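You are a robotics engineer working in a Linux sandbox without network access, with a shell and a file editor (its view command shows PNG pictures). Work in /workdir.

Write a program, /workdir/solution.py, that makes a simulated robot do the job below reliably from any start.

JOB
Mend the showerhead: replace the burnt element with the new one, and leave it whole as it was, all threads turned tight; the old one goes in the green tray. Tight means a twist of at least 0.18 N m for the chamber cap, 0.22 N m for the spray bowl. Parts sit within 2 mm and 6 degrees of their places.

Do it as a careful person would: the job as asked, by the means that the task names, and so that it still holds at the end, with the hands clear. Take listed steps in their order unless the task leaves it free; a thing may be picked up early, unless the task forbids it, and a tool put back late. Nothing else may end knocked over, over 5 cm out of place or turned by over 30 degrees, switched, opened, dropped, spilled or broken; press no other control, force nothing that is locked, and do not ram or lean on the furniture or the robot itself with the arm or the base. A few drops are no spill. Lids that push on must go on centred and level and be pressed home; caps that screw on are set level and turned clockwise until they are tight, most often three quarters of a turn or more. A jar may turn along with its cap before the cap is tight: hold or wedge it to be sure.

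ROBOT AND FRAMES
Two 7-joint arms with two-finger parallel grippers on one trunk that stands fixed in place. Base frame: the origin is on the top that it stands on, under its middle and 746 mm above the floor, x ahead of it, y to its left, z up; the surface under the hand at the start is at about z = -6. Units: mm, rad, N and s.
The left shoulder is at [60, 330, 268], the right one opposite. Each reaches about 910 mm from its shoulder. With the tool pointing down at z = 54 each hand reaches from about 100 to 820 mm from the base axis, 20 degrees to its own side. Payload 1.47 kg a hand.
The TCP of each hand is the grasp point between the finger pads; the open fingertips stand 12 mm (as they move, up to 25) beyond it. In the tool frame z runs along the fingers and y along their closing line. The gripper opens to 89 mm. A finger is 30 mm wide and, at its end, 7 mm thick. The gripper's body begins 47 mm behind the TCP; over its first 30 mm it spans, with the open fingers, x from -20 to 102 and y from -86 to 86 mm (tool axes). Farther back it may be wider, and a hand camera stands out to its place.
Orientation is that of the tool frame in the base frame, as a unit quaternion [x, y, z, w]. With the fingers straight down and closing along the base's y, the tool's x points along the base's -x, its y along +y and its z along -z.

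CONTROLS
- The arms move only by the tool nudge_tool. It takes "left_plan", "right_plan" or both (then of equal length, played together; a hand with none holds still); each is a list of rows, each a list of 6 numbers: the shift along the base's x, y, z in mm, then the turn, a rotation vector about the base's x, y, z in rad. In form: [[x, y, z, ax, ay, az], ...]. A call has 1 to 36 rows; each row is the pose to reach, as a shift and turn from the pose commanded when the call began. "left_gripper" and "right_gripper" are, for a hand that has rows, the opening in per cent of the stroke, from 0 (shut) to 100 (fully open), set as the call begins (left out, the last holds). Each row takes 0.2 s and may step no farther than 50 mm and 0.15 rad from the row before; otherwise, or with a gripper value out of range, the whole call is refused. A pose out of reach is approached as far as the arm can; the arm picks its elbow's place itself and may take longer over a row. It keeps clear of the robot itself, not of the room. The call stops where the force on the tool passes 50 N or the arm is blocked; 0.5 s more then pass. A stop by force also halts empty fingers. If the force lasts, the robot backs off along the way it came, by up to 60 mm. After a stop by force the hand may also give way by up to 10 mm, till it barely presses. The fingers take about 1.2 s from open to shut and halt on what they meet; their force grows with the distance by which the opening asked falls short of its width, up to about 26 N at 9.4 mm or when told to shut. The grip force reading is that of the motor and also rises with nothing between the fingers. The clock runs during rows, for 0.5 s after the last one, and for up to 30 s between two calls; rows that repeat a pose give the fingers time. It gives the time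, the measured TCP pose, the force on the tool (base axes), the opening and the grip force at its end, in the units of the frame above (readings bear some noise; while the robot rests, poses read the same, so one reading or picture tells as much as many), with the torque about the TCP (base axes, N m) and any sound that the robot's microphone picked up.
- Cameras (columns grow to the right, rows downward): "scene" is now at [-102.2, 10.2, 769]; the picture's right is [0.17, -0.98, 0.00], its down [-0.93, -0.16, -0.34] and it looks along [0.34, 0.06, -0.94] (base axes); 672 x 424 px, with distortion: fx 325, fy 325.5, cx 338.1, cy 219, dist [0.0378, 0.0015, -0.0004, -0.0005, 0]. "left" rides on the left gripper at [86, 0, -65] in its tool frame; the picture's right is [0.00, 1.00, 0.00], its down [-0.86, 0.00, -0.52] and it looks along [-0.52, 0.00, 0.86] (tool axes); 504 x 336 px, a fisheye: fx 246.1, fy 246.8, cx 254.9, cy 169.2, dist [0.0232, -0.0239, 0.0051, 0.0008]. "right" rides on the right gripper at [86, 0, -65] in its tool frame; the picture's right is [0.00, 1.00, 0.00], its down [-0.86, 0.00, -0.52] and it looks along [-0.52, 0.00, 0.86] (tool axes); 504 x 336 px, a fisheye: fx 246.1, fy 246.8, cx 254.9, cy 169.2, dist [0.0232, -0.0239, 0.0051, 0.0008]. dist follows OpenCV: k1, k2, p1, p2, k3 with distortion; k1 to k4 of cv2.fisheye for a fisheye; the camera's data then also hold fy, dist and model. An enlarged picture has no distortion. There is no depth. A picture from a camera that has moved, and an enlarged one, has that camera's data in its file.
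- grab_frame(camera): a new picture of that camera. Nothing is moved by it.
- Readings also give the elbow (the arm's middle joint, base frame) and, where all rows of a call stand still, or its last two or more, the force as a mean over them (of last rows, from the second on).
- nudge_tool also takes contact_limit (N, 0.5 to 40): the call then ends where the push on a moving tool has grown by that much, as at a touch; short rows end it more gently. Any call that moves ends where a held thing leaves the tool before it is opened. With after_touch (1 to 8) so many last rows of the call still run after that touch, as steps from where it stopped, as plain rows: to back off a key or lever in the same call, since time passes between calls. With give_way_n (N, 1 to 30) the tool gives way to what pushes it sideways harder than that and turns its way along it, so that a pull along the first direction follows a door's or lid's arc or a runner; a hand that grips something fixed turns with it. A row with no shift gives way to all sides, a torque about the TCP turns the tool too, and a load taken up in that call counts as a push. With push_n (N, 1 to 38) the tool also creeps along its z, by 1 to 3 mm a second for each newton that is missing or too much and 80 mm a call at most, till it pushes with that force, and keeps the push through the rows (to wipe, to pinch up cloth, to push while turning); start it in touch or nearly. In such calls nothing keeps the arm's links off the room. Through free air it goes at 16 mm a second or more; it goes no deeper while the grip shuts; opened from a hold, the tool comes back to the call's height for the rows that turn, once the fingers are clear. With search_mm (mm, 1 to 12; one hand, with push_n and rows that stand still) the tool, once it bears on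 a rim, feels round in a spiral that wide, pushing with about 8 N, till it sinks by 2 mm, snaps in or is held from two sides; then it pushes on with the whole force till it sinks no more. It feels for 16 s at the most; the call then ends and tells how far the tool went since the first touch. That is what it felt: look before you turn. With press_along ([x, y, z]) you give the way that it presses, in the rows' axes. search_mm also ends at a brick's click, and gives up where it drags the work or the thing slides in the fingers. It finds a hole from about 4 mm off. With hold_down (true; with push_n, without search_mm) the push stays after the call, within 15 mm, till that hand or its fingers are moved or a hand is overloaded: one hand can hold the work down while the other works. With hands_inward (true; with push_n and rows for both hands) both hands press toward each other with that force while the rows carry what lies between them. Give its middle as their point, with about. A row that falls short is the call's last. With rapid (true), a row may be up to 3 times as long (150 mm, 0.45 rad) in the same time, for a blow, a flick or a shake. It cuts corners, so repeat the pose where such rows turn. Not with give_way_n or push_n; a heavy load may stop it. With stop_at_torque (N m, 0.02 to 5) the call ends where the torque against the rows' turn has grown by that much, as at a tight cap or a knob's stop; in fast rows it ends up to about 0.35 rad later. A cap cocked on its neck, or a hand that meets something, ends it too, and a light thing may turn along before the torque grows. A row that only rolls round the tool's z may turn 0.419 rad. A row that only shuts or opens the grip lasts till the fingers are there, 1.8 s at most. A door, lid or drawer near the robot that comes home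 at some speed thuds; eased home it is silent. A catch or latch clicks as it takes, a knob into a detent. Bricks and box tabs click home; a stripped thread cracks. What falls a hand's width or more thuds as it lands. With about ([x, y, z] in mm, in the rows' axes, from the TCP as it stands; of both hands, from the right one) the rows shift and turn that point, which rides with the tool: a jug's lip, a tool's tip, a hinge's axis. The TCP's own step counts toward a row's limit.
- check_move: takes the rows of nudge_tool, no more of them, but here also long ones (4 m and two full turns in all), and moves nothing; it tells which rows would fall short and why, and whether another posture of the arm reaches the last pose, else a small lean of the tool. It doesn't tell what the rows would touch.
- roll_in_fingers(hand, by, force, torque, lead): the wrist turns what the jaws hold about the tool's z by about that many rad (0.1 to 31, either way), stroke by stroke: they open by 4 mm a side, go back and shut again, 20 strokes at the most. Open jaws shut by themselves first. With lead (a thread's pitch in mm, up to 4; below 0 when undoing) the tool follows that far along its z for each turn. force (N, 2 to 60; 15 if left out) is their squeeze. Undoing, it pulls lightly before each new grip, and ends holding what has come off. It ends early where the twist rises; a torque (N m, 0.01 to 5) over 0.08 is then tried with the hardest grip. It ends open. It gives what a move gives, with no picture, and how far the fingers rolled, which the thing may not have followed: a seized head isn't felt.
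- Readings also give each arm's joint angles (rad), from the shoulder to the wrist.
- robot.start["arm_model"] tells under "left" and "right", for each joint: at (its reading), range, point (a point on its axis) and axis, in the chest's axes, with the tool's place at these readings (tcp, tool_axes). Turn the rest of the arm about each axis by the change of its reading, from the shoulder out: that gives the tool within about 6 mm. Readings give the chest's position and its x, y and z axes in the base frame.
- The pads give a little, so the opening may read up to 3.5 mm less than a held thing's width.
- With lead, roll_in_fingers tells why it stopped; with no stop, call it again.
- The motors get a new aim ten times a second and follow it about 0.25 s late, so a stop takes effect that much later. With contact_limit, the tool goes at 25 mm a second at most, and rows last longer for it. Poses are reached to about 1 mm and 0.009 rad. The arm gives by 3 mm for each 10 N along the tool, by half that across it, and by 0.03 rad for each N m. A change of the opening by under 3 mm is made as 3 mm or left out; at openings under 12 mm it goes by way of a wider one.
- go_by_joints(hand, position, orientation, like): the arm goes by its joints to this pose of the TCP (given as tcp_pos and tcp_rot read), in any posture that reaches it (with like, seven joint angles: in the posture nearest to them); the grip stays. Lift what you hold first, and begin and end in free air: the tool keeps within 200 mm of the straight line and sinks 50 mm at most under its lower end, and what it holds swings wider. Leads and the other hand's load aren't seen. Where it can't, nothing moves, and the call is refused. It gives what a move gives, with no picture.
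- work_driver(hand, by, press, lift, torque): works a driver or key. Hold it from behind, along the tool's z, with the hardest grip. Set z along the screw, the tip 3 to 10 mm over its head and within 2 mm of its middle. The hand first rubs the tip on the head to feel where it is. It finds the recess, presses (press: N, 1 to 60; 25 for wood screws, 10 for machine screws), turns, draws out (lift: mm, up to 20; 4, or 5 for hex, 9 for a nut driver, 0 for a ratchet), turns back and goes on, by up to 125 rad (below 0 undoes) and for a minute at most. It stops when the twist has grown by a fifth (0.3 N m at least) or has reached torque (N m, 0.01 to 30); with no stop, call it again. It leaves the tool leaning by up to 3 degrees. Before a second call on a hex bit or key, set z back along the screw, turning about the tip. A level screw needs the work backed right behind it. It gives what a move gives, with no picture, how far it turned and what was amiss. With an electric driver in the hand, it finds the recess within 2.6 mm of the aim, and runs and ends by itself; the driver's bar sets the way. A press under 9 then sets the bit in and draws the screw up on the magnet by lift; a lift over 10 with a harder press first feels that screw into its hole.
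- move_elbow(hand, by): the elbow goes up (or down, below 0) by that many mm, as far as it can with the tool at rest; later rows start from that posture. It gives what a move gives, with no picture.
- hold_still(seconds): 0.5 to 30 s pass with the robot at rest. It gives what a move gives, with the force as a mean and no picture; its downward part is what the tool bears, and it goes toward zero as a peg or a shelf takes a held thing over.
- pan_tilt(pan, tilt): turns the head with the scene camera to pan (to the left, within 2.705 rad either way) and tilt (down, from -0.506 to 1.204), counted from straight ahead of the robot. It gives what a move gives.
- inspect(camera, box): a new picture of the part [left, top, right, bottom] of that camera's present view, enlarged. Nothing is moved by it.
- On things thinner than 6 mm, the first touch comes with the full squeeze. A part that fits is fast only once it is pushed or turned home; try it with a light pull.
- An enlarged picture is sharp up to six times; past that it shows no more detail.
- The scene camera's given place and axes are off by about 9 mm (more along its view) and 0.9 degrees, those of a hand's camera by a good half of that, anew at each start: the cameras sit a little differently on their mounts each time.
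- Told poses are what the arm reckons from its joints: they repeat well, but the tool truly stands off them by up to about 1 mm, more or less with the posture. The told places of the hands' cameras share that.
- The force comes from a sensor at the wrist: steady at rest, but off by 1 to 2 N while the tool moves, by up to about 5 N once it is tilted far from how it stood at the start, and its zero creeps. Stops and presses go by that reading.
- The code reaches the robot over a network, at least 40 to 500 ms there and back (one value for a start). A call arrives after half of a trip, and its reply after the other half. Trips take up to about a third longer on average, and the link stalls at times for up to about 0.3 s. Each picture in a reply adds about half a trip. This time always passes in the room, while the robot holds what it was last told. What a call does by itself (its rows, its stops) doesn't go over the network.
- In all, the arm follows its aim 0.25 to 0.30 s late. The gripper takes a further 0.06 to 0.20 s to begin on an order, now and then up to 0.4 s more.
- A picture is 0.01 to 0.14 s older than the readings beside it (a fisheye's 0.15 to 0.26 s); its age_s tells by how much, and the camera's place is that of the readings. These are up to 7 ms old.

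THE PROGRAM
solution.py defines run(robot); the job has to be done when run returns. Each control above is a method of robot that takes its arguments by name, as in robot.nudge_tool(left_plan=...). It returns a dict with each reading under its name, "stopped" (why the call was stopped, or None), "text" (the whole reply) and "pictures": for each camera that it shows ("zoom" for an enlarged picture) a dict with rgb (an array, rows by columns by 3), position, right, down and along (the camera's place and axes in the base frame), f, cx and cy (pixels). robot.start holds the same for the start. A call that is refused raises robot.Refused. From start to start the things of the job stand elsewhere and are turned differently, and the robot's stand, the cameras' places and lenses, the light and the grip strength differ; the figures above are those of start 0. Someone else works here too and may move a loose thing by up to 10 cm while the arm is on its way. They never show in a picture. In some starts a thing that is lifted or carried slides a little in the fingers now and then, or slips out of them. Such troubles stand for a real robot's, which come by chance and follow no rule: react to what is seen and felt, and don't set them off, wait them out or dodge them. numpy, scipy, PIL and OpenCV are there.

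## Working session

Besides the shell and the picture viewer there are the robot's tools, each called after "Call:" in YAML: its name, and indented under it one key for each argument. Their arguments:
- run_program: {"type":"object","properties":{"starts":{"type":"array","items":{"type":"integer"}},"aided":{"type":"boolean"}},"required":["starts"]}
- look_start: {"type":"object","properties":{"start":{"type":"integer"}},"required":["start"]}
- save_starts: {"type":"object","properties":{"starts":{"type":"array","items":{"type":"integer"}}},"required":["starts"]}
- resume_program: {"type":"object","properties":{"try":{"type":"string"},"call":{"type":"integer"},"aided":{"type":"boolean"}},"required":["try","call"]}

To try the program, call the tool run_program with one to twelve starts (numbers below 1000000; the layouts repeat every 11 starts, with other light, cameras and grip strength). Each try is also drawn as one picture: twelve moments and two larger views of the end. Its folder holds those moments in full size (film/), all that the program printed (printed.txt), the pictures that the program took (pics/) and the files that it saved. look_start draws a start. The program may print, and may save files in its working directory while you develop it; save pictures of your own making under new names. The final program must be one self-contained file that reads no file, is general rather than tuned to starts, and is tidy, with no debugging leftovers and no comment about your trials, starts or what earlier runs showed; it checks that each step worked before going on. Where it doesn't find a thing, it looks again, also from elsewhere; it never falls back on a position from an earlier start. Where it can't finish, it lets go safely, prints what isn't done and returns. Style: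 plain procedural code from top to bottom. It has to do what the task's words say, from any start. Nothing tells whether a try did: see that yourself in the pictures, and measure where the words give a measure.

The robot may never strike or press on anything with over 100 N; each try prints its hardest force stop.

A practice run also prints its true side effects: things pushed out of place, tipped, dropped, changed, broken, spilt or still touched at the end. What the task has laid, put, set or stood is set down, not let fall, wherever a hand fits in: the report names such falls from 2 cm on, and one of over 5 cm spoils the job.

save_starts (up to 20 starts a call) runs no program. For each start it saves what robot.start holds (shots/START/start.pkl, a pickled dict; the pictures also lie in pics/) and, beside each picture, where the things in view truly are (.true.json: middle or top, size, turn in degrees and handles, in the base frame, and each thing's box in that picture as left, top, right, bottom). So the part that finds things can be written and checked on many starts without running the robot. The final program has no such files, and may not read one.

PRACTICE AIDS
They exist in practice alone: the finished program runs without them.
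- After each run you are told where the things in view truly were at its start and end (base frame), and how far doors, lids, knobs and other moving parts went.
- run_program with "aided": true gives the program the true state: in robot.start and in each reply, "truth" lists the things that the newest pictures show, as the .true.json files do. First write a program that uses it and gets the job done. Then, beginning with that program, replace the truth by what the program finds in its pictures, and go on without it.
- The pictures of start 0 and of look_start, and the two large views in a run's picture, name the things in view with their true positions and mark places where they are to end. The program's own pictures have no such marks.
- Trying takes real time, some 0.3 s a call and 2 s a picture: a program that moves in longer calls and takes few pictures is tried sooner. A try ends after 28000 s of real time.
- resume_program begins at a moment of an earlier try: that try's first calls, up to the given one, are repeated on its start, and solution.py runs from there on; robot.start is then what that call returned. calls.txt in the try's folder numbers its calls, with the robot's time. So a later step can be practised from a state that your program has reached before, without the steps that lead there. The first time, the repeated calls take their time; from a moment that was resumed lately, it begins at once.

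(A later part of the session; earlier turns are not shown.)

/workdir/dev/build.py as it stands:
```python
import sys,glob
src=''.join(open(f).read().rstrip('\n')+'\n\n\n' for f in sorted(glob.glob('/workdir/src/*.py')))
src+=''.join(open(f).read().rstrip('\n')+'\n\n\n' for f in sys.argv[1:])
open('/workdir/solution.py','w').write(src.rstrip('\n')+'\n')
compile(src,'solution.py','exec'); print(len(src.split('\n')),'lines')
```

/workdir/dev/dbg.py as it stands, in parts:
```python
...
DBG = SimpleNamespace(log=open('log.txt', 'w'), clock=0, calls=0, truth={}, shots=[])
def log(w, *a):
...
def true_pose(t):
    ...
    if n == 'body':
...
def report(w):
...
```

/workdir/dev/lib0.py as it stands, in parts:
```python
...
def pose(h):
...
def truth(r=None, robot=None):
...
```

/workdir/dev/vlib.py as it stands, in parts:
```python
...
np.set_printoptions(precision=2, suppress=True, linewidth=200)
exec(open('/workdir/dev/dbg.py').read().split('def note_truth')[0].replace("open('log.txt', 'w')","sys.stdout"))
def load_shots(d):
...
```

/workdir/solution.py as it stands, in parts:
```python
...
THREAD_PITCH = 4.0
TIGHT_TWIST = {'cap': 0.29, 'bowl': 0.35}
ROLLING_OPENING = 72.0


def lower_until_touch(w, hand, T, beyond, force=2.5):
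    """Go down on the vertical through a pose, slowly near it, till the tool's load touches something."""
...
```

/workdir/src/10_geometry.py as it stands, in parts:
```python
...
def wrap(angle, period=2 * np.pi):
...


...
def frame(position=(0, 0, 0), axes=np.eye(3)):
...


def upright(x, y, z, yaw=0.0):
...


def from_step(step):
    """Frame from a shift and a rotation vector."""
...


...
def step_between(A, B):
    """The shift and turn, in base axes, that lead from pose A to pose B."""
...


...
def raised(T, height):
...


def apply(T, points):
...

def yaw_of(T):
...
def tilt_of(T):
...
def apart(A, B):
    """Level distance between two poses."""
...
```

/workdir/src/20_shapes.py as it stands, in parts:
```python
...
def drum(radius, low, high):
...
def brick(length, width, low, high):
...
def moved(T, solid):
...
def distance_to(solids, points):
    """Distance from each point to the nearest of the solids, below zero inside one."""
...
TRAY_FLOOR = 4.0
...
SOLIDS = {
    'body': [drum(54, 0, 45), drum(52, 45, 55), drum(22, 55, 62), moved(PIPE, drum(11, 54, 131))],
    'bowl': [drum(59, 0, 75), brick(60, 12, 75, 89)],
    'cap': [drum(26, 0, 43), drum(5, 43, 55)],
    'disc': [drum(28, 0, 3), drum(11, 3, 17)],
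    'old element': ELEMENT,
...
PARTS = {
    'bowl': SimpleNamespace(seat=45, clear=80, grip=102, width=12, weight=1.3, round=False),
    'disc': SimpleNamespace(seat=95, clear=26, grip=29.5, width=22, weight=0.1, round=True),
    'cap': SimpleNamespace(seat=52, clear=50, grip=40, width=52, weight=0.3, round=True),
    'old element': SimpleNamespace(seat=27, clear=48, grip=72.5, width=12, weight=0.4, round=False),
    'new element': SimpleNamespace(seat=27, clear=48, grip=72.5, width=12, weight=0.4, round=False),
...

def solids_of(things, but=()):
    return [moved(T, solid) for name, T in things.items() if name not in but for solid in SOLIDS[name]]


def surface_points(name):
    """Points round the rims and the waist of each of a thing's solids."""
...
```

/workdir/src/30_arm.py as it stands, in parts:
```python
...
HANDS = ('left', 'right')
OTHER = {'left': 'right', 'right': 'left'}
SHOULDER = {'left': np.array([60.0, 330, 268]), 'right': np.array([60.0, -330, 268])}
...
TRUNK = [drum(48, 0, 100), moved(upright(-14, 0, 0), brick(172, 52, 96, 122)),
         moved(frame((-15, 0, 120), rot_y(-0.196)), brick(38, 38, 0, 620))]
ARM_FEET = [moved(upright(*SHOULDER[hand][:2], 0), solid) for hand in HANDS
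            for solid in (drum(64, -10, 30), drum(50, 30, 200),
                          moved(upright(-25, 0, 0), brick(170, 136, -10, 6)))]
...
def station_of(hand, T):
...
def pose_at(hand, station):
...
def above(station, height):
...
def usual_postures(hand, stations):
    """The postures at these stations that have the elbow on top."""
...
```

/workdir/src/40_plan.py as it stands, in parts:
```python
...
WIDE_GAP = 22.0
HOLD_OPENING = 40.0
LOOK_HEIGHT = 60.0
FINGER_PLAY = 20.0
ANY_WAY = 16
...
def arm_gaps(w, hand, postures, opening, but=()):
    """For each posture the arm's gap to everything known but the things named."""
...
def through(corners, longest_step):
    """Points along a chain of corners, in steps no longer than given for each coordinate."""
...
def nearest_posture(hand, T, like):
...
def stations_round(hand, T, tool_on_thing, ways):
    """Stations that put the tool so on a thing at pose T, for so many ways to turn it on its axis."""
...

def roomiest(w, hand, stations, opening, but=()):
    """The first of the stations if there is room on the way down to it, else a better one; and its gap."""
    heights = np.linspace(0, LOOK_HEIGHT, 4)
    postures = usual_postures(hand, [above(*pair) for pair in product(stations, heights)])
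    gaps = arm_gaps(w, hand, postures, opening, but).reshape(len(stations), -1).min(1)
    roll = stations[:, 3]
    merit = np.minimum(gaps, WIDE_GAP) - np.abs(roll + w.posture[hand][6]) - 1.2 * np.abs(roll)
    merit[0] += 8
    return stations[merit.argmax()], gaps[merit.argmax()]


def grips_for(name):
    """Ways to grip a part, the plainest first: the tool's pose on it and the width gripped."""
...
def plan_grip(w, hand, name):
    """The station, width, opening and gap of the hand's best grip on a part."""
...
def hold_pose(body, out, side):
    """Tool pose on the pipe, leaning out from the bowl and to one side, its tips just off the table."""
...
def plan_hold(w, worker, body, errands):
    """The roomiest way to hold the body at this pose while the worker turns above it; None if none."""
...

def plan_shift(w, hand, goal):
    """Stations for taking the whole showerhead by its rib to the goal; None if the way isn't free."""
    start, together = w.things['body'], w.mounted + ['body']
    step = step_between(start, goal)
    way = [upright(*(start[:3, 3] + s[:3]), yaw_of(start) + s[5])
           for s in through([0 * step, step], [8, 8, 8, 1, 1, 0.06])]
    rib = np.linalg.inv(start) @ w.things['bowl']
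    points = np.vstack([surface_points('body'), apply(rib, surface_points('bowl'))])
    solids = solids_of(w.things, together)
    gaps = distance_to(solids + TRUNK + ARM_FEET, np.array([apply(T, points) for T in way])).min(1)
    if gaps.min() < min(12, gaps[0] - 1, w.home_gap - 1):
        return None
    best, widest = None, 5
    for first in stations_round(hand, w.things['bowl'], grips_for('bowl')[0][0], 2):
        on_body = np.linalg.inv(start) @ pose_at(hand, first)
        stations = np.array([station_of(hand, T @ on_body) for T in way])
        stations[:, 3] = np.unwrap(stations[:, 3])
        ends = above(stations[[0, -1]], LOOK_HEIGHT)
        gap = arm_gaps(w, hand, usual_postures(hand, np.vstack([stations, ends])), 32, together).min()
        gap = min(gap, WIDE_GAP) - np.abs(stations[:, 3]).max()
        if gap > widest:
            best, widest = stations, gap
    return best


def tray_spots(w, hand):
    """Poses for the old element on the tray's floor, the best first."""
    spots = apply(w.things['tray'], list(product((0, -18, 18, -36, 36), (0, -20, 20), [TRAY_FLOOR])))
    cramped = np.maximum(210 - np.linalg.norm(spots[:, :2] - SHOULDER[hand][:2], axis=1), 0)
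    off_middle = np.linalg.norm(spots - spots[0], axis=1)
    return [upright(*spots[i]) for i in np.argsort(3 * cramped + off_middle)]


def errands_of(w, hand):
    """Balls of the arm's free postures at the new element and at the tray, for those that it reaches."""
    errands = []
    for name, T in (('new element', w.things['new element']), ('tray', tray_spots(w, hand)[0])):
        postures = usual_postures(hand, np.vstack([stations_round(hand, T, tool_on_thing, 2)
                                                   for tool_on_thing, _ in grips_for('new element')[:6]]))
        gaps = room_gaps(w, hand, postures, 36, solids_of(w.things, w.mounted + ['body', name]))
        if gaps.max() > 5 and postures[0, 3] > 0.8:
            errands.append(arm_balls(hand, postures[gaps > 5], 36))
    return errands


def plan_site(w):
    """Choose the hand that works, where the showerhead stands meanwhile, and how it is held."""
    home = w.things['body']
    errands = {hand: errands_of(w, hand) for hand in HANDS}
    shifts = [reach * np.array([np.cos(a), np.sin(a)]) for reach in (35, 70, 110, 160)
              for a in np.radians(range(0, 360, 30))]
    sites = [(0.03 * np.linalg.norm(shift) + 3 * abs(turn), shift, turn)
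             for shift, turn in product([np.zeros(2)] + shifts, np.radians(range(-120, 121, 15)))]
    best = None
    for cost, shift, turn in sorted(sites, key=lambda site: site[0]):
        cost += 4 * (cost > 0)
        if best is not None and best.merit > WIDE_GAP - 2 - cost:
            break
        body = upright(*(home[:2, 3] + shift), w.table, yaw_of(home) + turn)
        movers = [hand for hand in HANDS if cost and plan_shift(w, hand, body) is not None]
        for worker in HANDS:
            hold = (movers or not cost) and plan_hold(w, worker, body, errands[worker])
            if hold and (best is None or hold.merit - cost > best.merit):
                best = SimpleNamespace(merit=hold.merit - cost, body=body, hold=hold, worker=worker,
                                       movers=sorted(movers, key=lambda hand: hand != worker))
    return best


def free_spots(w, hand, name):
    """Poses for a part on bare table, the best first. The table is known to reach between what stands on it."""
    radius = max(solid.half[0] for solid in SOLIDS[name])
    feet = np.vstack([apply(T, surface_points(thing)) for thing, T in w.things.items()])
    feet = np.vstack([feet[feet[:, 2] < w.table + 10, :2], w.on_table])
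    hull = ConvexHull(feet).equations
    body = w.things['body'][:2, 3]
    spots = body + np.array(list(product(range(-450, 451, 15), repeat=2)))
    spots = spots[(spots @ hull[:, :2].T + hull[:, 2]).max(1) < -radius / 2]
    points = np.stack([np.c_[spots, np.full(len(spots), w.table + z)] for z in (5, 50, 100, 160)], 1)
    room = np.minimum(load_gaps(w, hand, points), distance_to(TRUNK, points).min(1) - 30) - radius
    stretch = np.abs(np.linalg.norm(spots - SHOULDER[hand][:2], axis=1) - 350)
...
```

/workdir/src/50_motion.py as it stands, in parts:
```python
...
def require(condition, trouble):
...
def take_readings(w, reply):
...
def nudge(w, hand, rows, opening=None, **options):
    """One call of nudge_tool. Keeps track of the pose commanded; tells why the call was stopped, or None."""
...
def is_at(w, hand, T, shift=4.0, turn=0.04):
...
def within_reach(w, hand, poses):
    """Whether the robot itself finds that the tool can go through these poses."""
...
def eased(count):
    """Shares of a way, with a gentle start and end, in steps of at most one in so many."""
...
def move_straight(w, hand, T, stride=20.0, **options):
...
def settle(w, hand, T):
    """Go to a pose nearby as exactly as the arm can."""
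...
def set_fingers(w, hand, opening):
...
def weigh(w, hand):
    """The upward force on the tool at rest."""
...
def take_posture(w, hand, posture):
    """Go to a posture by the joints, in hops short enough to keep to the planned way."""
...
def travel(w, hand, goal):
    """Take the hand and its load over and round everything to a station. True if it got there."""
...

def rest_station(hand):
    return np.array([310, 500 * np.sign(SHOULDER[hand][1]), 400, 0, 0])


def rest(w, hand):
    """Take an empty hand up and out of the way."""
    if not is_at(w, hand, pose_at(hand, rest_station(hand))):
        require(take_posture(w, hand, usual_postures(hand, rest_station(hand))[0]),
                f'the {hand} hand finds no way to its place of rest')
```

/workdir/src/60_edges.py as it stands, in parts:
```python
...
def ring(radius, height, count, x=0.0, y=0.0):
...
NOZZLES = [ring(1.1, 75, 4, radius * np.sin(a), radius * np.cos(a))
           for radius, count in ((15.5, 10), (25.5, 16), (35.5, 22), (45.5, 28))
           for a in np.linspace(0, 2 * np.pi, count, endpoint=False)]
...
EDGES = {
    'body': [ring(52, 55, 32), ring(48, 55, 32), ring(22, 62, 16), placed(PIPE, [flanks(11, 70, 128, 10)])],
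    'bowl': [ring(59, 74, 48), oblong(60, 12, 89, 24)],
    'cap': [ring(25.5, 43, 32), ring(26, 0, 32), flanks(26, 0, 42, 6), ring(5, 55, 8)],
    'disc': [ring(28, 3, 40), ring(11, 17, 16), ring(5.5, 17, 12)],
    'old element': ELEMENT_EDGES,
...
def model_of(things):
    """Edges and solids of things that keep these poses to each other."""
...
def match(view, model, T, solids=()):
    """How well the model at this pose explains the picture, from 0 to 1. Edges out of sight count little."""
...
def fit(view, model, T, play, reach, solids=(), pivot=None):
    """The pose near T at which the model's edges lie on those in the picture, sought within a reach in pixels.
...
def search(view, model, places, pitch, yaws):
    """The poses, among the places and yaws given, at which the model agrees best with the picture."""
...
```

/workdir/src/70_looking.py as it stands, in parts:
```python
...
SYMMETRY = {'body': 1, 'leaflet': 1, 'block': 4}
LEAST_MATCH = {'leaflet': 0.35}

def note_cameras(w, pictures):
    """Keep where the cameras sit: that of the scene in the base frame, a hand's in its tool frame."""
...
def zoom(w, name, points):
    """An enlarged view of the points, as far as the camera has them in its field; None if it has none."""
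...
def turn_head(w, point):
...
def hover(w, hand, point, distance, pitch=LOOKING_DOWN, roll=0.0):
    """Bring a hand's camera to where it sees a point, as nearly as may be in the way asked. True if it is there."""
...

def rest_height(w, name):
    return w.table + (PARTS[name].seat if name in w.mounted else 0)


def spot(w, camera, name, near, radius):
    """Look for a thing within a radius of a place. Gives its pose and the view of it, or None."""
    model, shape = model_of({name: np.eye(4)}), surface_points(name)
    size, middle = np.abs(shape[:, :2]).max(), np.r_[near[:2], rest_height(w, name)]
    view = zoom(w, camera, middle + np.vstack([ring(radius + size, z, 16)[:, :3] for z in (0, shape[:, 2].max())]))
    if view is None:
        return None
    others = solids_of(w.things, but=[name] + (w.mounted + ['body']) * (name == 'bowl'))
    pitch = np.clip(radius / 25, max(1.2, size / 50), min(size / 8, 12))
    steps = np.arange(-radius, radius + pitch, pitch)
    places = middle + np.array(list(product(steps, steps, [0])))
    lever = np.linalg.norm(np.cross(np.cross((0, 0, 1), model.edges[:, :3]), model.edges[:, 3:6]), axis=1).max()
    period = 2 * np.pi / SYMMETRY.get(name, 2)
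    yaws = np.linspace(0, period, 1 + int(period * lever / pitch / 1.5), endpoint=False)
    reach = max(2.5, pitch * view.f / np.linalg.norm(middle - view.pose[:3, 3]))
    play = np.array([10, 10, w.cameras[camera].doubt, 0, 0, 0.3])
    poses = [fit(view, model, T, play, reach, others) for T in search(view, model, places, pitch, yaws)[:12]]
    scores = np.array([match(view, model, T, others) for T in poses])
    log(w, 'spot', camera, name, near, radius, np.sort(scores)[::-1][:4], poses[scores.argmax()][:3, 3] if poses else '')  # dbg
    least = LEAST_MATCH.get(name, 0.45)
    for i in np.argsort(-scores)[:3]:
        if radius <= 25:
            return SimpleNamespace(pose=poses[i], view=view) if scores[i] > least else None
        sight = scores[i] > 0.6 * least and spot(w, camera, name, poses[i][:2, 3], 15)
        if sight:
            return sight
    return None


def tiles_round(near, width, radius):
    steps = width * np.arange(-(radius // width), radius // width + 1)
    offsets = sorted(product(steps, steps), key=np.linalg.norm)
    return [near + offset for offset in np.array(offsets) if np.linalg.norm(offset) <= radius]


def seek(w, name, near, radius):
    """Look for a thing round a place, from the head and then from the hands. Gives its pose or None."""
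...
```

```bash
cd /workdir && python3 - <<'E'
p='src/70_looking.py'; s=open(p).read()
a=s.index('def rest_height')
s=s[:a]+'''def rest_height(w, name):
    return w.table + (PARTS[name].seat if name in w.mounted else 0)


def all_but(w, name):
    """The solids that may hide a thing."""
    loads = {load.name: w.pose[hand] @ load.in_tool for hand, load in w.load.items()}
    return solids_of({**w.things, **loads}, but=[name] + (w.mounted + ['body']) * (name == 'bowl'))


def best_fit(view, name, poses, play, reach, solids=(), pivot=None):
    """Fit a thing from each of the poses. Gives the best result if that is convincing, else None."""
    model = model_of({name: np.eye(4)})
    poses = [fit(view, model, T, play, reach, solids, pivot) for T in poses]
    if name == 'bowl':
        model.edges = np.vstack([model.edges] + NOZZLES)
        poses = [fit(view, model, T, play, 3.0, solids, pivot) for T in poses]
    scores = [match(view, model, T, solids) for T in poses]
    log(None, 'best fit', name, np.sort(scores)[::-1])  # dbg
    return poses[np.argmax(scores)] if poses and max(scores) > LEAST_MATCH else None


def spot(w, camera, name, near, radius, tilt=0.0):
    """Look for a thing within a radius of a place. Gives its pose, or None."""
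    model, shape = model_of({name: np.eye(4)}), surface_points(name)
    size, middle = np.abs(shape[:, 1]).max(), np.r_[near[:2], rest_height(w, name)]
    field = radius + min(1.4 * size, np.linalg.norm(shape[:, :2], axis=1).max())
    view = zoom(w, camera, middle + np.vstack([ring(field, z, 16)[:, :3] for z in (0, shape[:, 2].max())]))
    if view is None:
        return None
    pitch = np.clip(radius / 25, max(1.2, size / 50), min(size / 7, 12))
    steps = np.arange(-radius, radius + pitch, pitch)
    lever = np.linalg.norm(np.cross(np.cross((0, 0, 1), model.edges[:, :3]), model.edges[:, 3:6]), axis=1).max()
    period = 2 * np.pi / SYMMETRY.get(name, 2)
    yaws = np.linspace(0, period, 1 + int(period * lever / pitch / 1.5), endpoint=False)
    play = np.array([10, 10, w.cameras[camera].doubt + 100 * tilt, tilt, tilt, 0.3])
    if name == 'body':
        yaws, play[5] = [yaw_of(w.things[name])], 0.003
    poses = search(view, model, middle + np.array(list(product(steps, steps, [0]))), pitch, yaws)
    reach, others = max(2.5, pitch * view.f / np.linalg.norm(middle - view.pose[:3, 3])), all_but(w, name)
    if radius <= CLOSE_BY:
        return best_fit(view, name, poses[:4], play, reach, others)
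    poses = [fit(view, model, T, play, reach, others) for T in poses[:12]]
    scores = np.array([match(view, model, T, others) for T in poses])
    log(w, 'spot', camera, name, near, radius, np.sort(scores)[::-1][:4])  # dbg
    for _ in range(3):
        if not poses or scores.max() < 0.6 * LEAST_MATCH:
            break
        lead = poses[scores.argmax()]
        T = spot(w, camera, name, lead[:2, 3], CLOSE_BY, tilt)
        if T is not None:
            return T
        scores *= [apart(lead, other) > CLOSE_BY for other in poses]
    return None


def tiles_round(near, width, radius):
    steps = width * np.arange(-(radius // width), radius // width + 1)
    offsets = sorted(product(steps, steps), key=np.linalg.norm)
    return [near + offset for offset in np.array(offsets) if np.linalg.norm(offset) <= radius]


def seek(w, name, near, radius):
    """Look for a thing round a place, from the head and from above with a free hand. Gives its pose or None."""
    for tile in tiles_round(near, 400, radius):
        point = np.r_[tile, w.table + 140]
        turn_head(w, point)
        T = spot(w, 'scene', name, tile, 200)
        free = [hand for hand in HANDS if hand != w.holder and hand not in w.load]
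        for hand in sorted(free, key=lambda hand: np.linalg.norm(point - SHOULDER[hand])):
            if T is None and hover(w, hand, point, 330):
                T = spot(w, hand, name, tile, 200)
                rest(w, hand)
        if T is not None:
            return T
    return None


def move_showerhead(w, motion):
    for name in w.mounted + ['body']:
        if name in w.things:
            T = motion @ w.things[name]
            w.things[name] = upright(*T[:2, 3], rest_height(w, name), yaw_of(T))


def note_pose(w, name, T):
    """Keep where a thing was seen. A part that is screwed on also tells where the body is."""
    before = w.things.get(name, T)
    turn = wrap(yaw_of(T) - yaw_of(before), 2 * np.pi / SYMMETRY.get(name, 2))
    if name in PARTS and PARTS[name].round:
        turn = 0
    if name == 'body':
        move_showerhead(w, T @ np.linalg.inv(before))
    elif name in w.mounted and name in TIGHT_TWIST:
        move_showerhead(w, frame(T[:3, 3] - before[:3, 3]))
    w.things[name] = upright(*T[:2, 3], rest_height(w, name), yaw_of(before) + turn)
    w.lost.pop(name, None)
    log_seen(w, name, before, T)  # dbg


def look_closely(w, hand, name):
    """Measure a thing where it is thought to be. False if it isn't there."""
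    if name in w.mounted and 'element' in name:
        name = 'body'
    T = spot(w, hand, name, w.things[name][:2, 3], CLOSE_BY)
    if T is not None:
        note_pose(w, name, T)
    return T is not None


def find(w, name, hand=None):
    """Look for a thing that isn't where it was, first from a hand that is near."""
    near = w.lost[name] if name in w.lost else w.things[name][:2, 3]
    T = spot(w, hand, name, near, 120) if hand else None
    if T is None:
        T = seek(w, name, near, 600)
    require(T is not None, f'the {name} is nowhere to be seen')
    note_pose(w, name, T)


def measure_load(w, hand):
    """See how the load sits in the fingers."""
    load, tool = w.load[hand], w.pose[hand]
    T = tool @ load.in_tool
    shape = apply(T, surface_points(load.name))
    view = zoom(w, hand, np.vstack([shape, shape - (0, 0, 14)]))
    slides = [x * tool[:3, 0] - (0, 0, drop) for x, drop in product(range(-5, 6), range(-3, 14))]
    poses = search(view, model_of({load.name: np.eye(4)}), T[:3, 3] + np.array(slides), 1, [yaw_of(T)])
    play = np.array([3, 0.3, 4, 0.005, 0.04, 0.01])
    seen = best_fit(view, load.name, [T] + poses, play, 4.0, pivot=tool @ frame((0, 0, 18)))
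    log_held(w, hand, seen)  # dbg
    if seen is not None:
        load.in_tool = np.linalg.inv(tool) @ seen


def fit_camera(w, hand):
    """Find how a hand's camera truly sits, and the table's height, from views of the bowl. True if they agree."""
    camera, views = w.cameras[hand], []
    for way in ((270, 0.2, 0), (190, 0, -2.3), (190, 0.4, -0.9), (190, -0.3, 0.5), (190, 0, 1.9)):
        if hover(w, hand, apply(w.things['bowl'], (0, 0, 92)), *way):
            T = spot(w, hand, 'bowl', w.things['bowl'][:2, 3], CLOSE_BY if views else 60, tilt=0.03)
            if T is not None:
                told = w.pose[hand] @ camera.mount
                views.append((told, np.linalg.inv(told @ camera.fix) @ T))
                note_pose(w, 'bowl', T)

    def misses(x):
        bowls = [told @ from_step(x[:6]) @ seen for told, seen in views]
        rows = [np.r_[T[:3, 3] - x[6:9], T[:2, 2], wrap(yaw_of(T) - x[9], np.pi)] for T in bowls]
        return np.r_[np.ravel(rows / np.repeat([0.4, 0.004], 3)), x[:6] / np.repeat([4, 0.008], 3)]

    if len(views) < 4:
        return False
    result = least_squares(misses, np.r_[np.zeros(6), w.things['bowl'][:3, 3], yaw_of(w.things['bowl'])])
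    log(w, 'calibrated', hand, len(views), result.x * np.r_[1, 1, 1, 57, 57, 57, 1, 1, 1, 57], np.abs(result.fun).max())  # dbg
    if np.abs(result.fun).max() > 5:
        return False
    camera.fix, camera.doubt = from_step(result.x[:6]), 0.7
    w.table += result.x[8] - rest_height(w, 'bowl')
    w.things = {name: raised(T, result.x[8] - w.things['bowl'][2, 3]) for name, T in w.things.items()}
    note_pose(w, 'bowl', upright(*result.x[6:]))
    return True


def calibrate(w, hand):
    """Calibrate a hand's camera, if that isn't done yet. True if it is."""
    for _ in range(3):
        if w.cameras[hand].doubt < 1 or fit_camera(w, hand):
            return True
        rest(w, hand)
        find(w, 'bowl')
    return False


def find_pipe(w, hand):
    """The pose of the body under the bowl, or None if its pipe isn't seen."""
    model = SimpleNamespace(edges=EDGES['body'][-1], solids=[])
    for roll in (0, 1.6, -1.6):
        if hover(w, hand, apply(w.things['bowl'], (0, 0, 95)), 250, roll=roll) and look_closely(w, hand, 'bowl'):
            place = np.r_[w.things['bowl'][:2, 3], w.table]
            bowl = [moved(frame(place), drum(58, 0, 120))]
            view = zoom(w, hand, place + ring(140, 25, 16)[:, :3])
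            poses = search(view, model, place[None], 4, np.radians(range(0, 360, 2)))
            poses = [fit(view, model, T, np.array([0, 0, 0, 0, 0, 0.1]), 4, bowl) for T in poses]
            scores = [match(view, model, T, bowl) for T in poses]
            log(w, 'pipe', np.sort(scores)[::-1])  # dbg
            if max(scores) > LEAST_MATCH:
                return poses[np.argmax(scores)]
    return None


def locate_showerhead(w):
    """Find the closed showerhead and measure its pose from close by."""
    for _ in range(3):
        find(w, 'bowl')
        place = w.things['bowl'][:2, 3]
        for hand in sorted(HANDS, key=lambda hand: abs(np.linalg.norm(place - SHOULDER[hand][:2]) - 420)):
            body = find_pipe(w, hand) if calibrate(w, hand) else None
            rest(w, hand)
            if body is not None:
                w.things['body'] = body
                w.things.update({name: seat_of(w, name) for name in w.mounted if name != 'bowl'})
                log_seen(w, 'body', body, body)  # dbg
                return
    raise RuntimeError('the showerhead can not be made out')


def seat_of(w, name):
    return w.things['body'] @ upright(0, 0, PARTS[name].seat, w.seat_yaw.get(name, np.pi / 2))


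def look_for_leaflet(w, places, radius):
    for place in places:
        turn_head(w, np.r_[place, w.table + 130])
        T = spot(w, 'scene', 'leaflet', place, radius)
        if T is not None:
            note_pose(w, 'leaflet', T)
            return


def correct_scene_camera(w):
    """Shift the scene camera so that it sees the bowl where the hand's camera does."""
    bowl, camera = w.things['bowl'][:3, 3], w.cameras['scene']
    turn_head(w, bowl)
    T = spot(w, 'scene', 'bowl', bowl, 40)
    if T is not None:
        camera.fix, camera.doubt = frame((bowl - T[:3, 3]) @ camera.mount[:3, :3]), 4.0
        if 'leaflet' in w.things:
            look_for_leaflet(w, [w.things['leaflet'][:2, 3]], 40)


def survey(w):
    """Clear the view, and find everything that stands on the table."""
    for hand in HANDS:
        move_straight(w, hand, raised(w.pose[hand], max(0, 400 - w.pose[hand][2, 3])), 40, opening=40)
    w.unknown = [moved(upright(550, 0, 0), brick(600, 1400, 0, 270))]
    for hand in sorted(HANDS, key=lambda hand: -w.pose[hand][1, 3] * SHOULDER[hand][1]):
        rest(w, hand)
    w.unknown = []
    look_for_leaflet(w, [(400, 0), (-400, 0), (0, 600), (0, -600)], 450)
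    w.lost['bowl'] = np.array([200, 50])
    locate_showerhead(w)
    correct_scene_camera(w)
    for name in ('tray', 'new element'):
        w.lost[name] = w.things['bowl'][:2, 3] - 130 * w.things['body'][:2, 0]
        find(w, name)
    block = seek(w, 'block', w.things['tray'][:2, 3], 400)
    if block is not None:
        note_pose(w, 'block', block)
'''
s=s.replace("LEAST_MATCH = {'leaflet': 0.35}","LEAST_MATCH = 0.4\nCLOSE_BY = 18.0")
open(p,'w').write(s)

p='src/20_shapes.py'; s=open(p).read()
s=s.replace("\n\ndef solids_of","TIGHT_TWIST = {'cap': 0.29, 'bowl': 0.35}\nTHREAD_PITCH = 4.0\n\n\ndef solids_of",1); open(p,'w').write(s)

p='src/50_motion.py'; s=open(p).read()
a=s.index('def rest_station')
s=s[:a]+'''def rest(w, hand):
    """Take an empty hand up and out of the way. True if it got there."""
    station = np.array([310, 500 * np.sign(SHOULDER[hand][1]), 400, 0, 0])
    return (is_at(w, hand, pose_at(hand, station)) or take_posture(w, hand, usual_postures(hand, station)[0])
            or travel(w, hand, station))
'''
open(p,'w').write(s)

p='src/40_plan.py'; s=open(p).read()
a=s.index('def plan_shift'); b=s.index('def tray_spots')
s=s[:a]+'''def plan_shift(w, hand, goal, margin):
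    """Stations for sliding the whole showerhead by its rib toward the goal, and the share of the way they make."""
    start, together = w.things['body'], w.mounted + ['body']
    step = step_between(start, goal)
    way = [upright(*(start[:3, 3] + s[:3]), yaw_of(start) + s[5])
           for s in through([0 * step, step], [8, 8, 8, 1, 1, 0.06])]
    rib = np.linalg.inv(start) @ w.things['bowl']
    points = np.vstack([surface_points('body'), apply(rib, surface_points('bowl'))])
    solids = solids_of(w.things, together)
    gaps = distance_to(solids + TRUNK + ARM_FEET, np.array([apply(T, points) for T in way])).min(1)
    free, best = gaps > min(margin, gaps[0] - 1), None
    for first in stations_round(hand, w.things['bowl'], grips_for('bowl')[0][0], 2):
        on_body = np.linalg.inv(start) @ pose_at(hand, first)
        stations = np.array([station_of(hand, T @ on_body) for T in way])
        stations[:, 3] = np.unwrap(stations[:, 3])
        postures = usual_postures(hand, np.vstack([stations, above(stations, LOOK_HEIGHT)]))
        gaps = arm_gaps(w, hand, postures, 32, together).reshape(2, -1).min(0)
        count = int(np.cumprod(free & (gaps > margin / 2)).sum())
        merit = 30 * count + gaps[:count].min(initial=WIDE_GAP) - np.abs(stations[:, 3]).max()
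        if best is None or merit > best.merit:
            best = SimpleNamespace(merit=merit, stations=stations[:count], share=count / len(way),
                                   station=first, width=PARTS['bowl'].width, gap=gaps[0])
    return best


'''+s[b:]
a=s.index('def tray_spots'); b=s.index('def errands_of')
s=s[:a]+'''def tray_spots(w, hand):
    """Poses for the old element in the tray's frame, the best first."""
    spots = np.array(list(product((0, -18, 18, -36, 36), (0, -20, 20), [TRAY_FLOOR])))
    cramped = 210 - np.linalg.norm(apply(w.things['tray'], spots)[:, :2] - SHOULDER[hand][:2], axis=1)
    return [upright(*spots[i]) for i in np.argsort(3 * np.maximum(cramped, 0) + np.linalg.norm(spots, axis=1))]


'''+s[b:]
s=s.replace("('tray', tray_spots(w, hand)[0])","('tray', w.things['tray'] @ tray_spots(w, hand)[0])")
s=s.replace("def plan_site(w):","def plan_site(w, reluctance):").replace("cost += 4 * (cost > 0)","cost += reluctance * (cost > 0)")
a=s.index("        movers = [hand for"); b=s.index("def free_spots")
s=s[:a]+'''        if cost and all(plan_shift(w, hand, body, 12).share < 1 for hand in HANDS):
            continue
        for worker in HANDS:
            hold = plan_hold(w, worker, body, errands[worker])
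            if hold and (best is None or hold.merit - cost > best.merit):
                best = SimpleNamespace(merit=hold.merit - cost, body=body, hold=hold, worker=worker, away=cost > 0)
    return best


'''+s[b:]
open(p,'w').write(s)
E
cat > src/80_handling.py <<'E'
# ---------------------------------------------------------------- picking and placing

def lower_until_touch(w, hand, T, beyond, force=2.5):
    """Go down on the vertical through a pose, slowly near it, till the tool's load touches something."""
    if w.pose[hand][2, 3] > T[2, 3] + 7 and not move_straight(w, hand, raised(T, 5), 4, contact_limit=force):
        return True
    settle(w, hand, raised(T, w.pose[hand][2, 3] - T[2, 3]))
    return not move_straight(w, hand, raised(T, -beyond), 0.7, contact_limit=force)


def shut_on(w, hand, width):
    set_fingers(w, hand, 0)
    return -3.5 < w.opening[hand] - width < 2


def load_pose(w, hand):
    return w.pose[hand] @ w.load[hand].in_tool


def still_holds(w, hand):
    """Whether the load is yet between the fingers. One that isn't is given up as lost."""
    if hand in w.load and w.opening[hand] < 8:
        print(f'The {w.load[hand].name} slipped out of the {hand} hand.')
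        w.lost[w.load[hand].name] = load_pose(w, hand)[:2, 3]
        del w.load[hand]
    return hand in w.load


def go_down_and_grip(w, hand, station, width):
    """From above a station, go down to it and grip. If that fails the hand goes up again, open."""
    T = pose_at(hand, station)
    settle(w, hand, raised(T, LOOK_HEIGHT - 15))
    if move_straight(w, hand, raised(T, 8), 5, contact_limit=4):
        settle(w, hand, raised(T, 8))
        if move_straight(w, hand, T, 3, contact_limit=4):
            settle(w, hand, T)
            w.unloaded[hand] = weigh(w, hand)
            if shut_on(w, hand, width):
                return True
            set_fingers(w, hand, max(width, w.opening[hand]) + FINGER_PLAY)
    log(w, 'GRIP FAILED', hand, w.opening[hand], w.force[hand])  # dbg
    move_straight(w, hand, raised(T, LOOK_HEIGHT))
    return False


def grip(w, hand, name, way):
    """Look at a part from just above and, if it is where expected, grip it in the way given. True if so."""
    set_fingers(w, hand, way.width + FINGER_PLAY)
    if way.gap < 0 or not travel(w, hand, above(way.station, LOOK_HEIGHT)):
        w.barred.append(way.station)
        return False
    expected = w.things[name]
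    if not look_closely(w, hand, name):
        find(w, name, hand)
        return False
    step = step_between(expected, w.things[name])
    if np.linalg.norm(step[:3]) > 5 or np.linalg.norm(step[3:]) > 0.15:
        return False
    station = station_of(hand, w.things[name] @ np.linalg.inv(expected) @ pose_at(hand, way.station))
    return go_down_and_grip(w, hand, station, way.width)


def pick(w, hand, name, way):
    """Grip a part and make it the hand's load. True if the hand has it."""
    if not grip(w, hand, name, way):
        return False
    in_tool = np.linalg.inv(w.pose[hand]) @ w.things.pop(name)
    w.load[hand] = SimpleNamespace(name=name, in_tool=in_tool)
    return True


def lift(w, hand):
    """Lift the load clear. True if it came along."""
    name = w.load[hand].name
    clear = raised(w.pose[hand], PARTS[name].clear if name in w.mounted else 25)
    lifted = any(move_straight(w, hand, clear, 5, contact_limit=limit) for limit in (6, 15))
    require(lifted, f'the {name} is caught on something')
    w.mounted = [part for part in w.mounted if part != name]
    return still_holds(w, hand)


def let_go(w, hand):
    T = load_pose(w, hand)
    w.things[w.load.pop(hand).name] = upright(*T[:3, 3], yaw_of(T))
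    set_fingers(w, hand, w.opening[hand] + FINGER_PLAY)
    move_straight(w, hand, raised(w.pose[hand], LOOK_HEIGHT), 12)


def carry_over(w, hand, base, place, ways, height):
    """Bring the load above a place, given in the frame of the body or the tray or, with no base, on the table.
    Gives the station that puts it there, or None if that can't be done."""
    load, but = w.load[hand], w.mounted + ['body'] if base == 'body' else []
    for _ in range(4):
        T = w.things.get(base, np.eye(4))
        stations = stations_round(hand, T @ place, np.linalg.inv(load.in_tool), ways)
        station, gap = roomiest(w, hand, stations, w.opening[hand] + FINGER_PLAY, but)
        arrived = gap > 3 and travel(w, hand, above(station, height))
        if not still_holds(w, hand) or gap <= 3:
            return None
        if not arrived:
            w.barred.append(station)
            continue
        chosen = np.linalg.inv(T) @ pose_at(hand, station) @ load.in_tool
        measure_load(w, hand)
        if base and load.name != 'bowl' and not look_closely(w, hand, base) and base == 'tray':
            find(w, base, hand)
        goal = w.things.get(base, np.eye(4)) @ upright(*place[:3, 3], yaw_of(chosen)) @ np.linalg.inv(load.in_tool)
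        if is_at(w, hand, raised(goal, height), 5, 0.05):
            settle(w, hand, raised(goal, height))
            return goal
    return None


def set_down(w, hand, base, spots):
    """Stand the load on the first of the spots that proves free. True if it stands there."""
    tried = []
    for place in spots:
        if len(tried) > 8 or any(apart(place, other) < (16 if base else 60) for other in tried):
            continue
        tried.append(place)
        T = carry_over(w, hand, base, place, ANY_WAY, 40)
        if T is not None:
            touched = lower_until_touch(w, hand, T, 8)
            log(w, 'set down', touched, w.pose[hand][2, 3] - T[2, 3], w.force[hand])  # dbg
            if still_holds(w, hand) and touched and w.pose[hand][2, 3] - T[2, 3] < (14 if base else 5):
                let_go(w, hand)
                return True
            move_straight(w, hand, raised(w.pose[hand], 30))
        if not still_holds(w, hand):
            return False
    raise RuntimeError(f'there is no place to set down the {w.load[hand].name}')


def lay_aside(w, hand):
    name = w.load[hand].name
    if set_down(w, hand, None, free_spots(w, w.site.worker, name)) and look_closely(w, hand, name):
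        return True
    find(w, name, hand)
    return True


def put_in_tray(w, hand):
    return set_down(w, hand, 'tray', tray_spots(w, hand))
E
cat > src/83_threads.py <<'E'
# ---------------------------------------------------------------- threads and seats

ROLLING_OPENING = 72.0
THREAD_TURN = 9.3


def turn_tool(w, hand, angle, rise=0.0, stride=0.13, **options):
    return nudge(w, hand, np.outer(eased(abs(angle) / stride), [0, 0, rise, 0, 0, angle]), **options)


def roll_of(w, hand):
    return station_of(hand, w.pose[hand])[3]


def regrip(w, hand, angle):
    """Open, roll round the threaded load, and grip it again, squarely and on the body's axis."""
    load, T = w.load[hand], load_pose(w, hand)
    part, axis = PARTS[load.name], w.things['body'][:2, 3]
    station = np.r_[axis, T[2, 3] + part.grip, roll_of(w, hand) + angle, 0]
    push = w.force[hand][2] - w.unloaded[hand]
    nudge(w, hand, [[0, 0, 0.3 * max(push, 0), 0, 0, 0]])
    set_fingers(w, hand, ROLLING_OPENING)
    require(not turn_tool(w, hand, angle, stride=0.3), f'the hand met something as it rolled round the {load.name}')
    settle(w, hand, pose_at(hand, station))
    w.unloaded[hand] = weigh(w, hand)
    require(shut_on(w, hand, part.width), f'the {load.name} is no longer between the fingers')
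    load.in_tool = np.linalg.inv(pose_at(hand, station)) @ upright(*axis, T[2, 3], yaw_of(T))


def comes_off(w, hand):
    """Pull lightly at the threaded load. True if nothing but its weight holds it."""
    T = w.pose[hand]
    rose = move_straight(w, hand, raised(T, 4), 0.7, contact_limit=3)
    log(w, 'pull', rose, w.unloaded[hand] - w.force[hand][2], w.pose[hand][2, 3] - T[2, 3])  # dbg
    if rose and w.unloaded[hand] - weigh(w, hand) < PARTS[w.load[hand].name].weight + 1.2:
        return True
    move_straight(w, hand, T)
    return False


def turning_grip(w, hand, name):
    """The grip on a threaded part that leaves the longest stroke for undoing it."""
    low = w.site.hold.rolls[0]
    stations = stations_round(hand, w.things[name], grips_for(name)[0][0], 64 if PARTS[name].round else 2)
    costs = (stations[:, 3] - low) % (2 * np.pi) + 10 * is_barred(w, stations)
    return SimpleNamespace(station=stations[costs.argmin()], width=PARTS[name].width, gap=1)


def unscrew(w, hand):
    """Turn the load off its neck."""
    name, turned = w.load[hand].name, 0
    while turned < 10 * np.pi:
        angle = np.clip(w.site.hold.rolls[1] - roll_of(w, hand), 0.05, np.pi)
        stopped = turn_tool(w, hand, angle, THREAD_PITCH * angle / (2 * np.pi), stop_at_torque=1.5)
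        log(w, 'undo', angle, stopped, w.force[hand], w.twist[hand], w.pose[hand][:3, 3])  # dbg
        require(not stopped, f'the {name} does not turn')
        turned += angle
        if turned > 1.4 * np.pi and comes_off(w, hand):
            return
        regrip(w, hand, -np.pi)
    raise RuntimeError(f'the {name} does not come off')


def screw_tight(w, hand):
    """Turn the load, which rests on its neck, clockwise. True once it takes the twist asked for."""
    name, turned, slowly_until = w.load[hand].name, 0, 0
    held_at = np.linalg.inv(w.load[hand].in_tool)[:3, 3]
    if np.linalg.norm(held_at - (0, 0, PARTS[name].grip)) > 2.5 or abs(w.pose[hand][2, 0]) > 0.04:
        regrip(w, hand, 0)
    while turned < 10 * np.pi:
        roll = roll_of(w, hand)
        room = roll - w.site.hold.rolls[0]
        if room < 0.1:
            regrip(w, hand, np.pi)
            continue
        if turned < slowly_until:
            turn_tool(w, hand, -0.05, stride=0.025)
            if w.twist[hand] >= TIGHT_TWIST[name]:
                log(w, 'tight', turned, w.twist[hand], w.force[hand])  # dbg
                return True
        elif turn_tool(w, hand, -min(np.pi, room), stride=0.1, push_n=4, stop_at_torque=0.08):
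            slowly_until = turned + roll - roll_of(w, hand) + 0.7
        turned += max(roll - roll_of(w, hand), 0.02)
        log(w, 'do up', turned, w.force[hand], w.twist[hand], w.pose[hand][:3, 3])  # dbg
    return False


def off_seat(w, hand):
    """How far the load stands above its seat."""
    return load_pose(w, hand)[2, 3] - seat_of(w, w.load[hand].name)[2, 3]


def is_seated(w, hand, name):
    """Look whether a part that was just let go sits in its place."""
    if name != 'bowl':
        look_closely(w, hand, 'body')
    seat = seat_of(w, name)
    T = spot(w, hand, name, seat[:2, 3], CLOSE_BY, tilt=0.02)
    log(w, 'SEAT', name, None if T is None else (T[:3, 3] - seat[:3, 3], np.degrees(tilt_of(T)).round(1)))  # dbg
    return T is not None and np.linalg.norm(T[:3, 3] - seat[:3, 3]) < 30 and tilt_of(T) < 0.7


def mount(w, hand):
    """Put the load in its place on the body. True if it is there; if it jams, the hand takes it up again."""
    name = w.load[hand].name
    place = np.linalg.inv(w.things['body']) @ seat_of(w, name)
    T = carry_over(w, hand, 'body', place, 2 if 'element' in name else ANY_WAY, PARTS[name].clear)
    if T is None:
        return False
    lower_until_touch(w, hand, raised(T, 9), 12)
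    if not still_holds(w, hand):
        return False
    log(w, 'touch', name, off_seat(w, hand), w.force[hand])  # dbg
    w.mounted.append(name)
    if off_seat(w, hand) > (11 if name in TIGHT_TWIST else 3):
        nudge(w, hand, np.zeros((5, 6)), push_n=8, search_mm=4)
        log(w, 'searched', name, off_seat(w, hand), w.force[hand])  # dbg
    if name in TIGHT_TWIST:
        tight = screw_tight(w, hand)
        home = tight and off_seat(w, hand) < 3
        if not home:
            unscrew(w, hand)
    else:
        nudge(w, hand, np.zeros((5, 6)), push_n=8)
        home = off_seat(w, hand) < 3
    log(w, 'seated', name, off_seat(w, hand), w.force[hand])  # dbg
    if not home:
        lift(w, hand)
        return False
    let_go(w, hand)
    return is_seated(w, hand, name)
E
cat > src/86_holding.py <<'E'
# ---------------------------------------------------------------- the showerhead as a whole

def shift_showerhead(w, goal):
    """Slide the closed showerhead by its rib to another pose, or as near to it as the arms can."""
    for _ in range(5):
        step = step_between(w.things['body'], goal)
        ways = {hand: plan_shift(w, hand, goal, 4) for hand in HANDS}
        hand = max(HANDS, key=lambda hand: ways[hand].merit - w.cameras[hand].doubt)
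        if len(ways[hand].stations) < 2 or (np.linalg.norm(step[:2]) < 8 and abs(step[5]) < 0.06):
            return
        if calibrate(w, hand) and grip(w, hand, 'bowl', plan_shift(w, hand, goal, 4)):
            start = w.pose[hand]
            way = [pose_at(hand, above(station, 0.5)) for station in plan_shift(w, hand, goal, 4).stations]
            while way and not (is_at(w, hand, way[0])
                               and within_reach(w, hand, way[::3] + [way[-1], raised(way[-1], LOOK_HEIGHT)])):
                way.pop()
            play(w, hand, way, contact_limit=8)
            log(w, 'shifted', len(way), w.force[hand], w.twist[hand])  # dbg
            move_showerhead(w, w.pose[hand] @ np.linalg.inv(start))
            set_fingers(w, hand, PARTS['bowl'].width + FINGER_PLAY)
            move_straight(w, hand, raised(w.pose[hand], LOOK_HEIGHT), 12)
            look_closely(w, hand, 'bowl')
        rest(w, hand)


def release_pipe(w):
    hand, w.holder = w.holder, None
    if hand:
        set_fingers(w, hand, HOLD_OPENING)
        move_straight(w, hand, w.pose[hand] @ frame((0, 0, -50)), 10)
        rest(w, hand)


def hold_pipe(w):
    """Grip the pipe with the hand that doesn't work. True if it holds."""
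    hand, hold = OTHER[w.site.worker], w.site.hold
    T = hold_pose(w.things['body'], *hold.lean)
    rest(w, w.site.worker)
    set_fingers(w, hand, HOLD_OPENING)
    before = nearest_posture(hand, T @ frame((0, 0, -50)), hold.posture)
    if before is None or not take_posture(w, hand, before):
        rest(w, hand)
        return False
    w.holder = hand
    if move_straight(w, hand, T, 5, contact_limit=6):
        settle(w, hand, T)
        if shut_on(w, hand, 22):
            log(w, 'hold', w.opening[hand], w.force[hand], w.posture[hand], hold.posture)  # dbg
            return True
    release_pipe(w)
    return False


def take_hold(w):
    """Stand the showerhead where both arms have room, and hold it there."""
    for attempt in range(6):
        w.site = plan_site(w, 10 if attempt else 4)
        require(w.site is not None, 'there is no room to hold and turn the showerhead')
        log(w, 'site', w.site.worker, step_between(w.things['body'], w.site.body), w.site.hold.gap)  # dbg
        if w.site.away:
            shift_showerhead(w, w.site.body)
        elif calibrate(w, w.site.worker) and hold_pipe(w):
            return
        else:
            locate_showerhead(w)
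    raise RuntimeError('the showerhead can not be held by its pipe')
E
cat > src/90_job.py <<'E'
# ---------------------------------------------------------------- the job

def fetch(w, hand, name):
    """Take a part into the hand from wherever it is. True if the hand has it."""
    screwed_on = name in w.mounted and name in TIGHT_TWIST
    if not pick(w, hand, name, turning_grip(w, hand, name) if screwed_on else plan_grip(w, hand, name)):
        return False
    if screwed_on:
        unscrew(w, hand)
    return lift(w, hand)


def move_part(w, name, deliver):
    hand = w.site.worker
    for _ in range(12):
        if name in w.lost:
            find(w, name, hand)
        if (hand in w.load or fetch(w, hand, name)) and deliver(w, hand):
            return
    raise RuntimeError(f'the {name} could not be brought to its place')


def mend(w):
    survey(w)
    home = w.things['body']
    w.seat_yaw['bowl'] = yaw_of(w.things['bowl']) - yaw_of(home) + THREAD_TURN
    take_hold(w)
    for name in ('bowl', 'disc', 'cap'):
        move_part(w, name, lay_aside)
    move_part(w, 'old element', put_in_tray)
    for name in ('new element', 'cap', 'disc', 'bowl'):
        move_part(w, name, mount)
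    rest(w, w.site.worker)
    release_pipe(w)
    shift_showerhead(w, home)


def run(robot):
    w = SimpleNamespace(robot=robot, pose={}, posture={}, opening={}, force={}, twist={}, unloaded={}, cameras={},
                        things={}, mounted=['old element', 'cap', 'disc', 'bowl'], lost={}, load={}, unknown=[],
                        table=-5.0, holder=None, barred=[], seat_yaw={},
                        on_table=[(x, y) for x in (-40, 115) for y in (-390, 390)])
    take_readings(w, robot.start)
    note_cameras(w, robot.start['pictures'])
    w.aim = dict(w.pose)
    try:
        mend(w)
    except (RuntimeError, robot.Refused) as trouble:
        print('Stopped:', trouble)
    report(w)  # dbg
E
python3 - <<'E'
p='/workdir/src/40_plan.py'; s=open(p).read()
s=s.replace('''def roomiest(w, hand''','''def is_barred(w, stations):
    """Which of the stations are much like one that the arm has failed to reach."""
    steps = np.atleast_2d(stations)[:, None] - np.reshape(w.barred, (-1, 5))
    return (np.abs(steps) < (8, 8, 8, 0.3, 0.1)).all(2).any(1)


def roomiest(w, hand''',1)
s=s.replace('''    roll = stations[:, 3]
    merit = np.minimum(gaps, WIDE_GAP) - np.abs(roll +''','''    gaps[is_barred(w, stations)] = -np.inf
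    roll = stations[:, 3]
    merit = np.minimum(gaps, WIDE_GAP) - np.abs(roll +''')
s=s.replace("free & (gaps > margin / 2))","free & (gaps > margin / 2) & ~is_barred(w, stations))")
open(p,'w').write(s)
open('/workdir/dev/dbg.py','a').write('''def log_seen(w, name, before, T):
    e = ''
    if name in DBG.truth:
        d = step_between(true_pose(DBG.truth[name]), T); e = ('err', d[:3], round(float(np.degrees(wrap(yaw_of(T)-yaw_of(true_pose(DBG.truth[name])), 2*np.pi/SYMMETRY.get(name, 2)))), 1), 'tilt', DBG.truth[name]['tilt'])
    log(w, 'SEEN', name, step_between(before, T)[:3], *e)
    if apart(before, T) > 30: print('MOVED', name, step_between(before, T)[:2].round(), DBG.clock)
def log_held(w, hand, seen):
    l = w.load[hand]; e = ''
    if l.name in DBG.now:
        t = DBG.now[l.name]; H = max(s.at[2, 3]+s.half[2] for s in SOLIDS[l.name])
        d = (np.array(t['centre'])-apply(w.pose[hand] @ l.in_tool, (0, 0, H/2))) @ w.pose[hand][:3, :3]; e = ('true', d, t['tilt'])
        if np.linalg.norm(d) > 3.5 or t['tilt'] > 2: print('SLID', l.name, d, t['tilt'], DBG.clock)
        if seen is not None: e = ((apply(seen, (0, 0, H/2))-apply(w.pose[hand] @ l.in_tool, (0, 0, H/2))) @ w.pose[hand][:3, :3], np.degrees(tilt_of(seen)))+e
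    log(w, 'HELD', l.name, *e)
''')
E
python3 dev/build.py dev/dbg.py
```

```text
1698 lines
```

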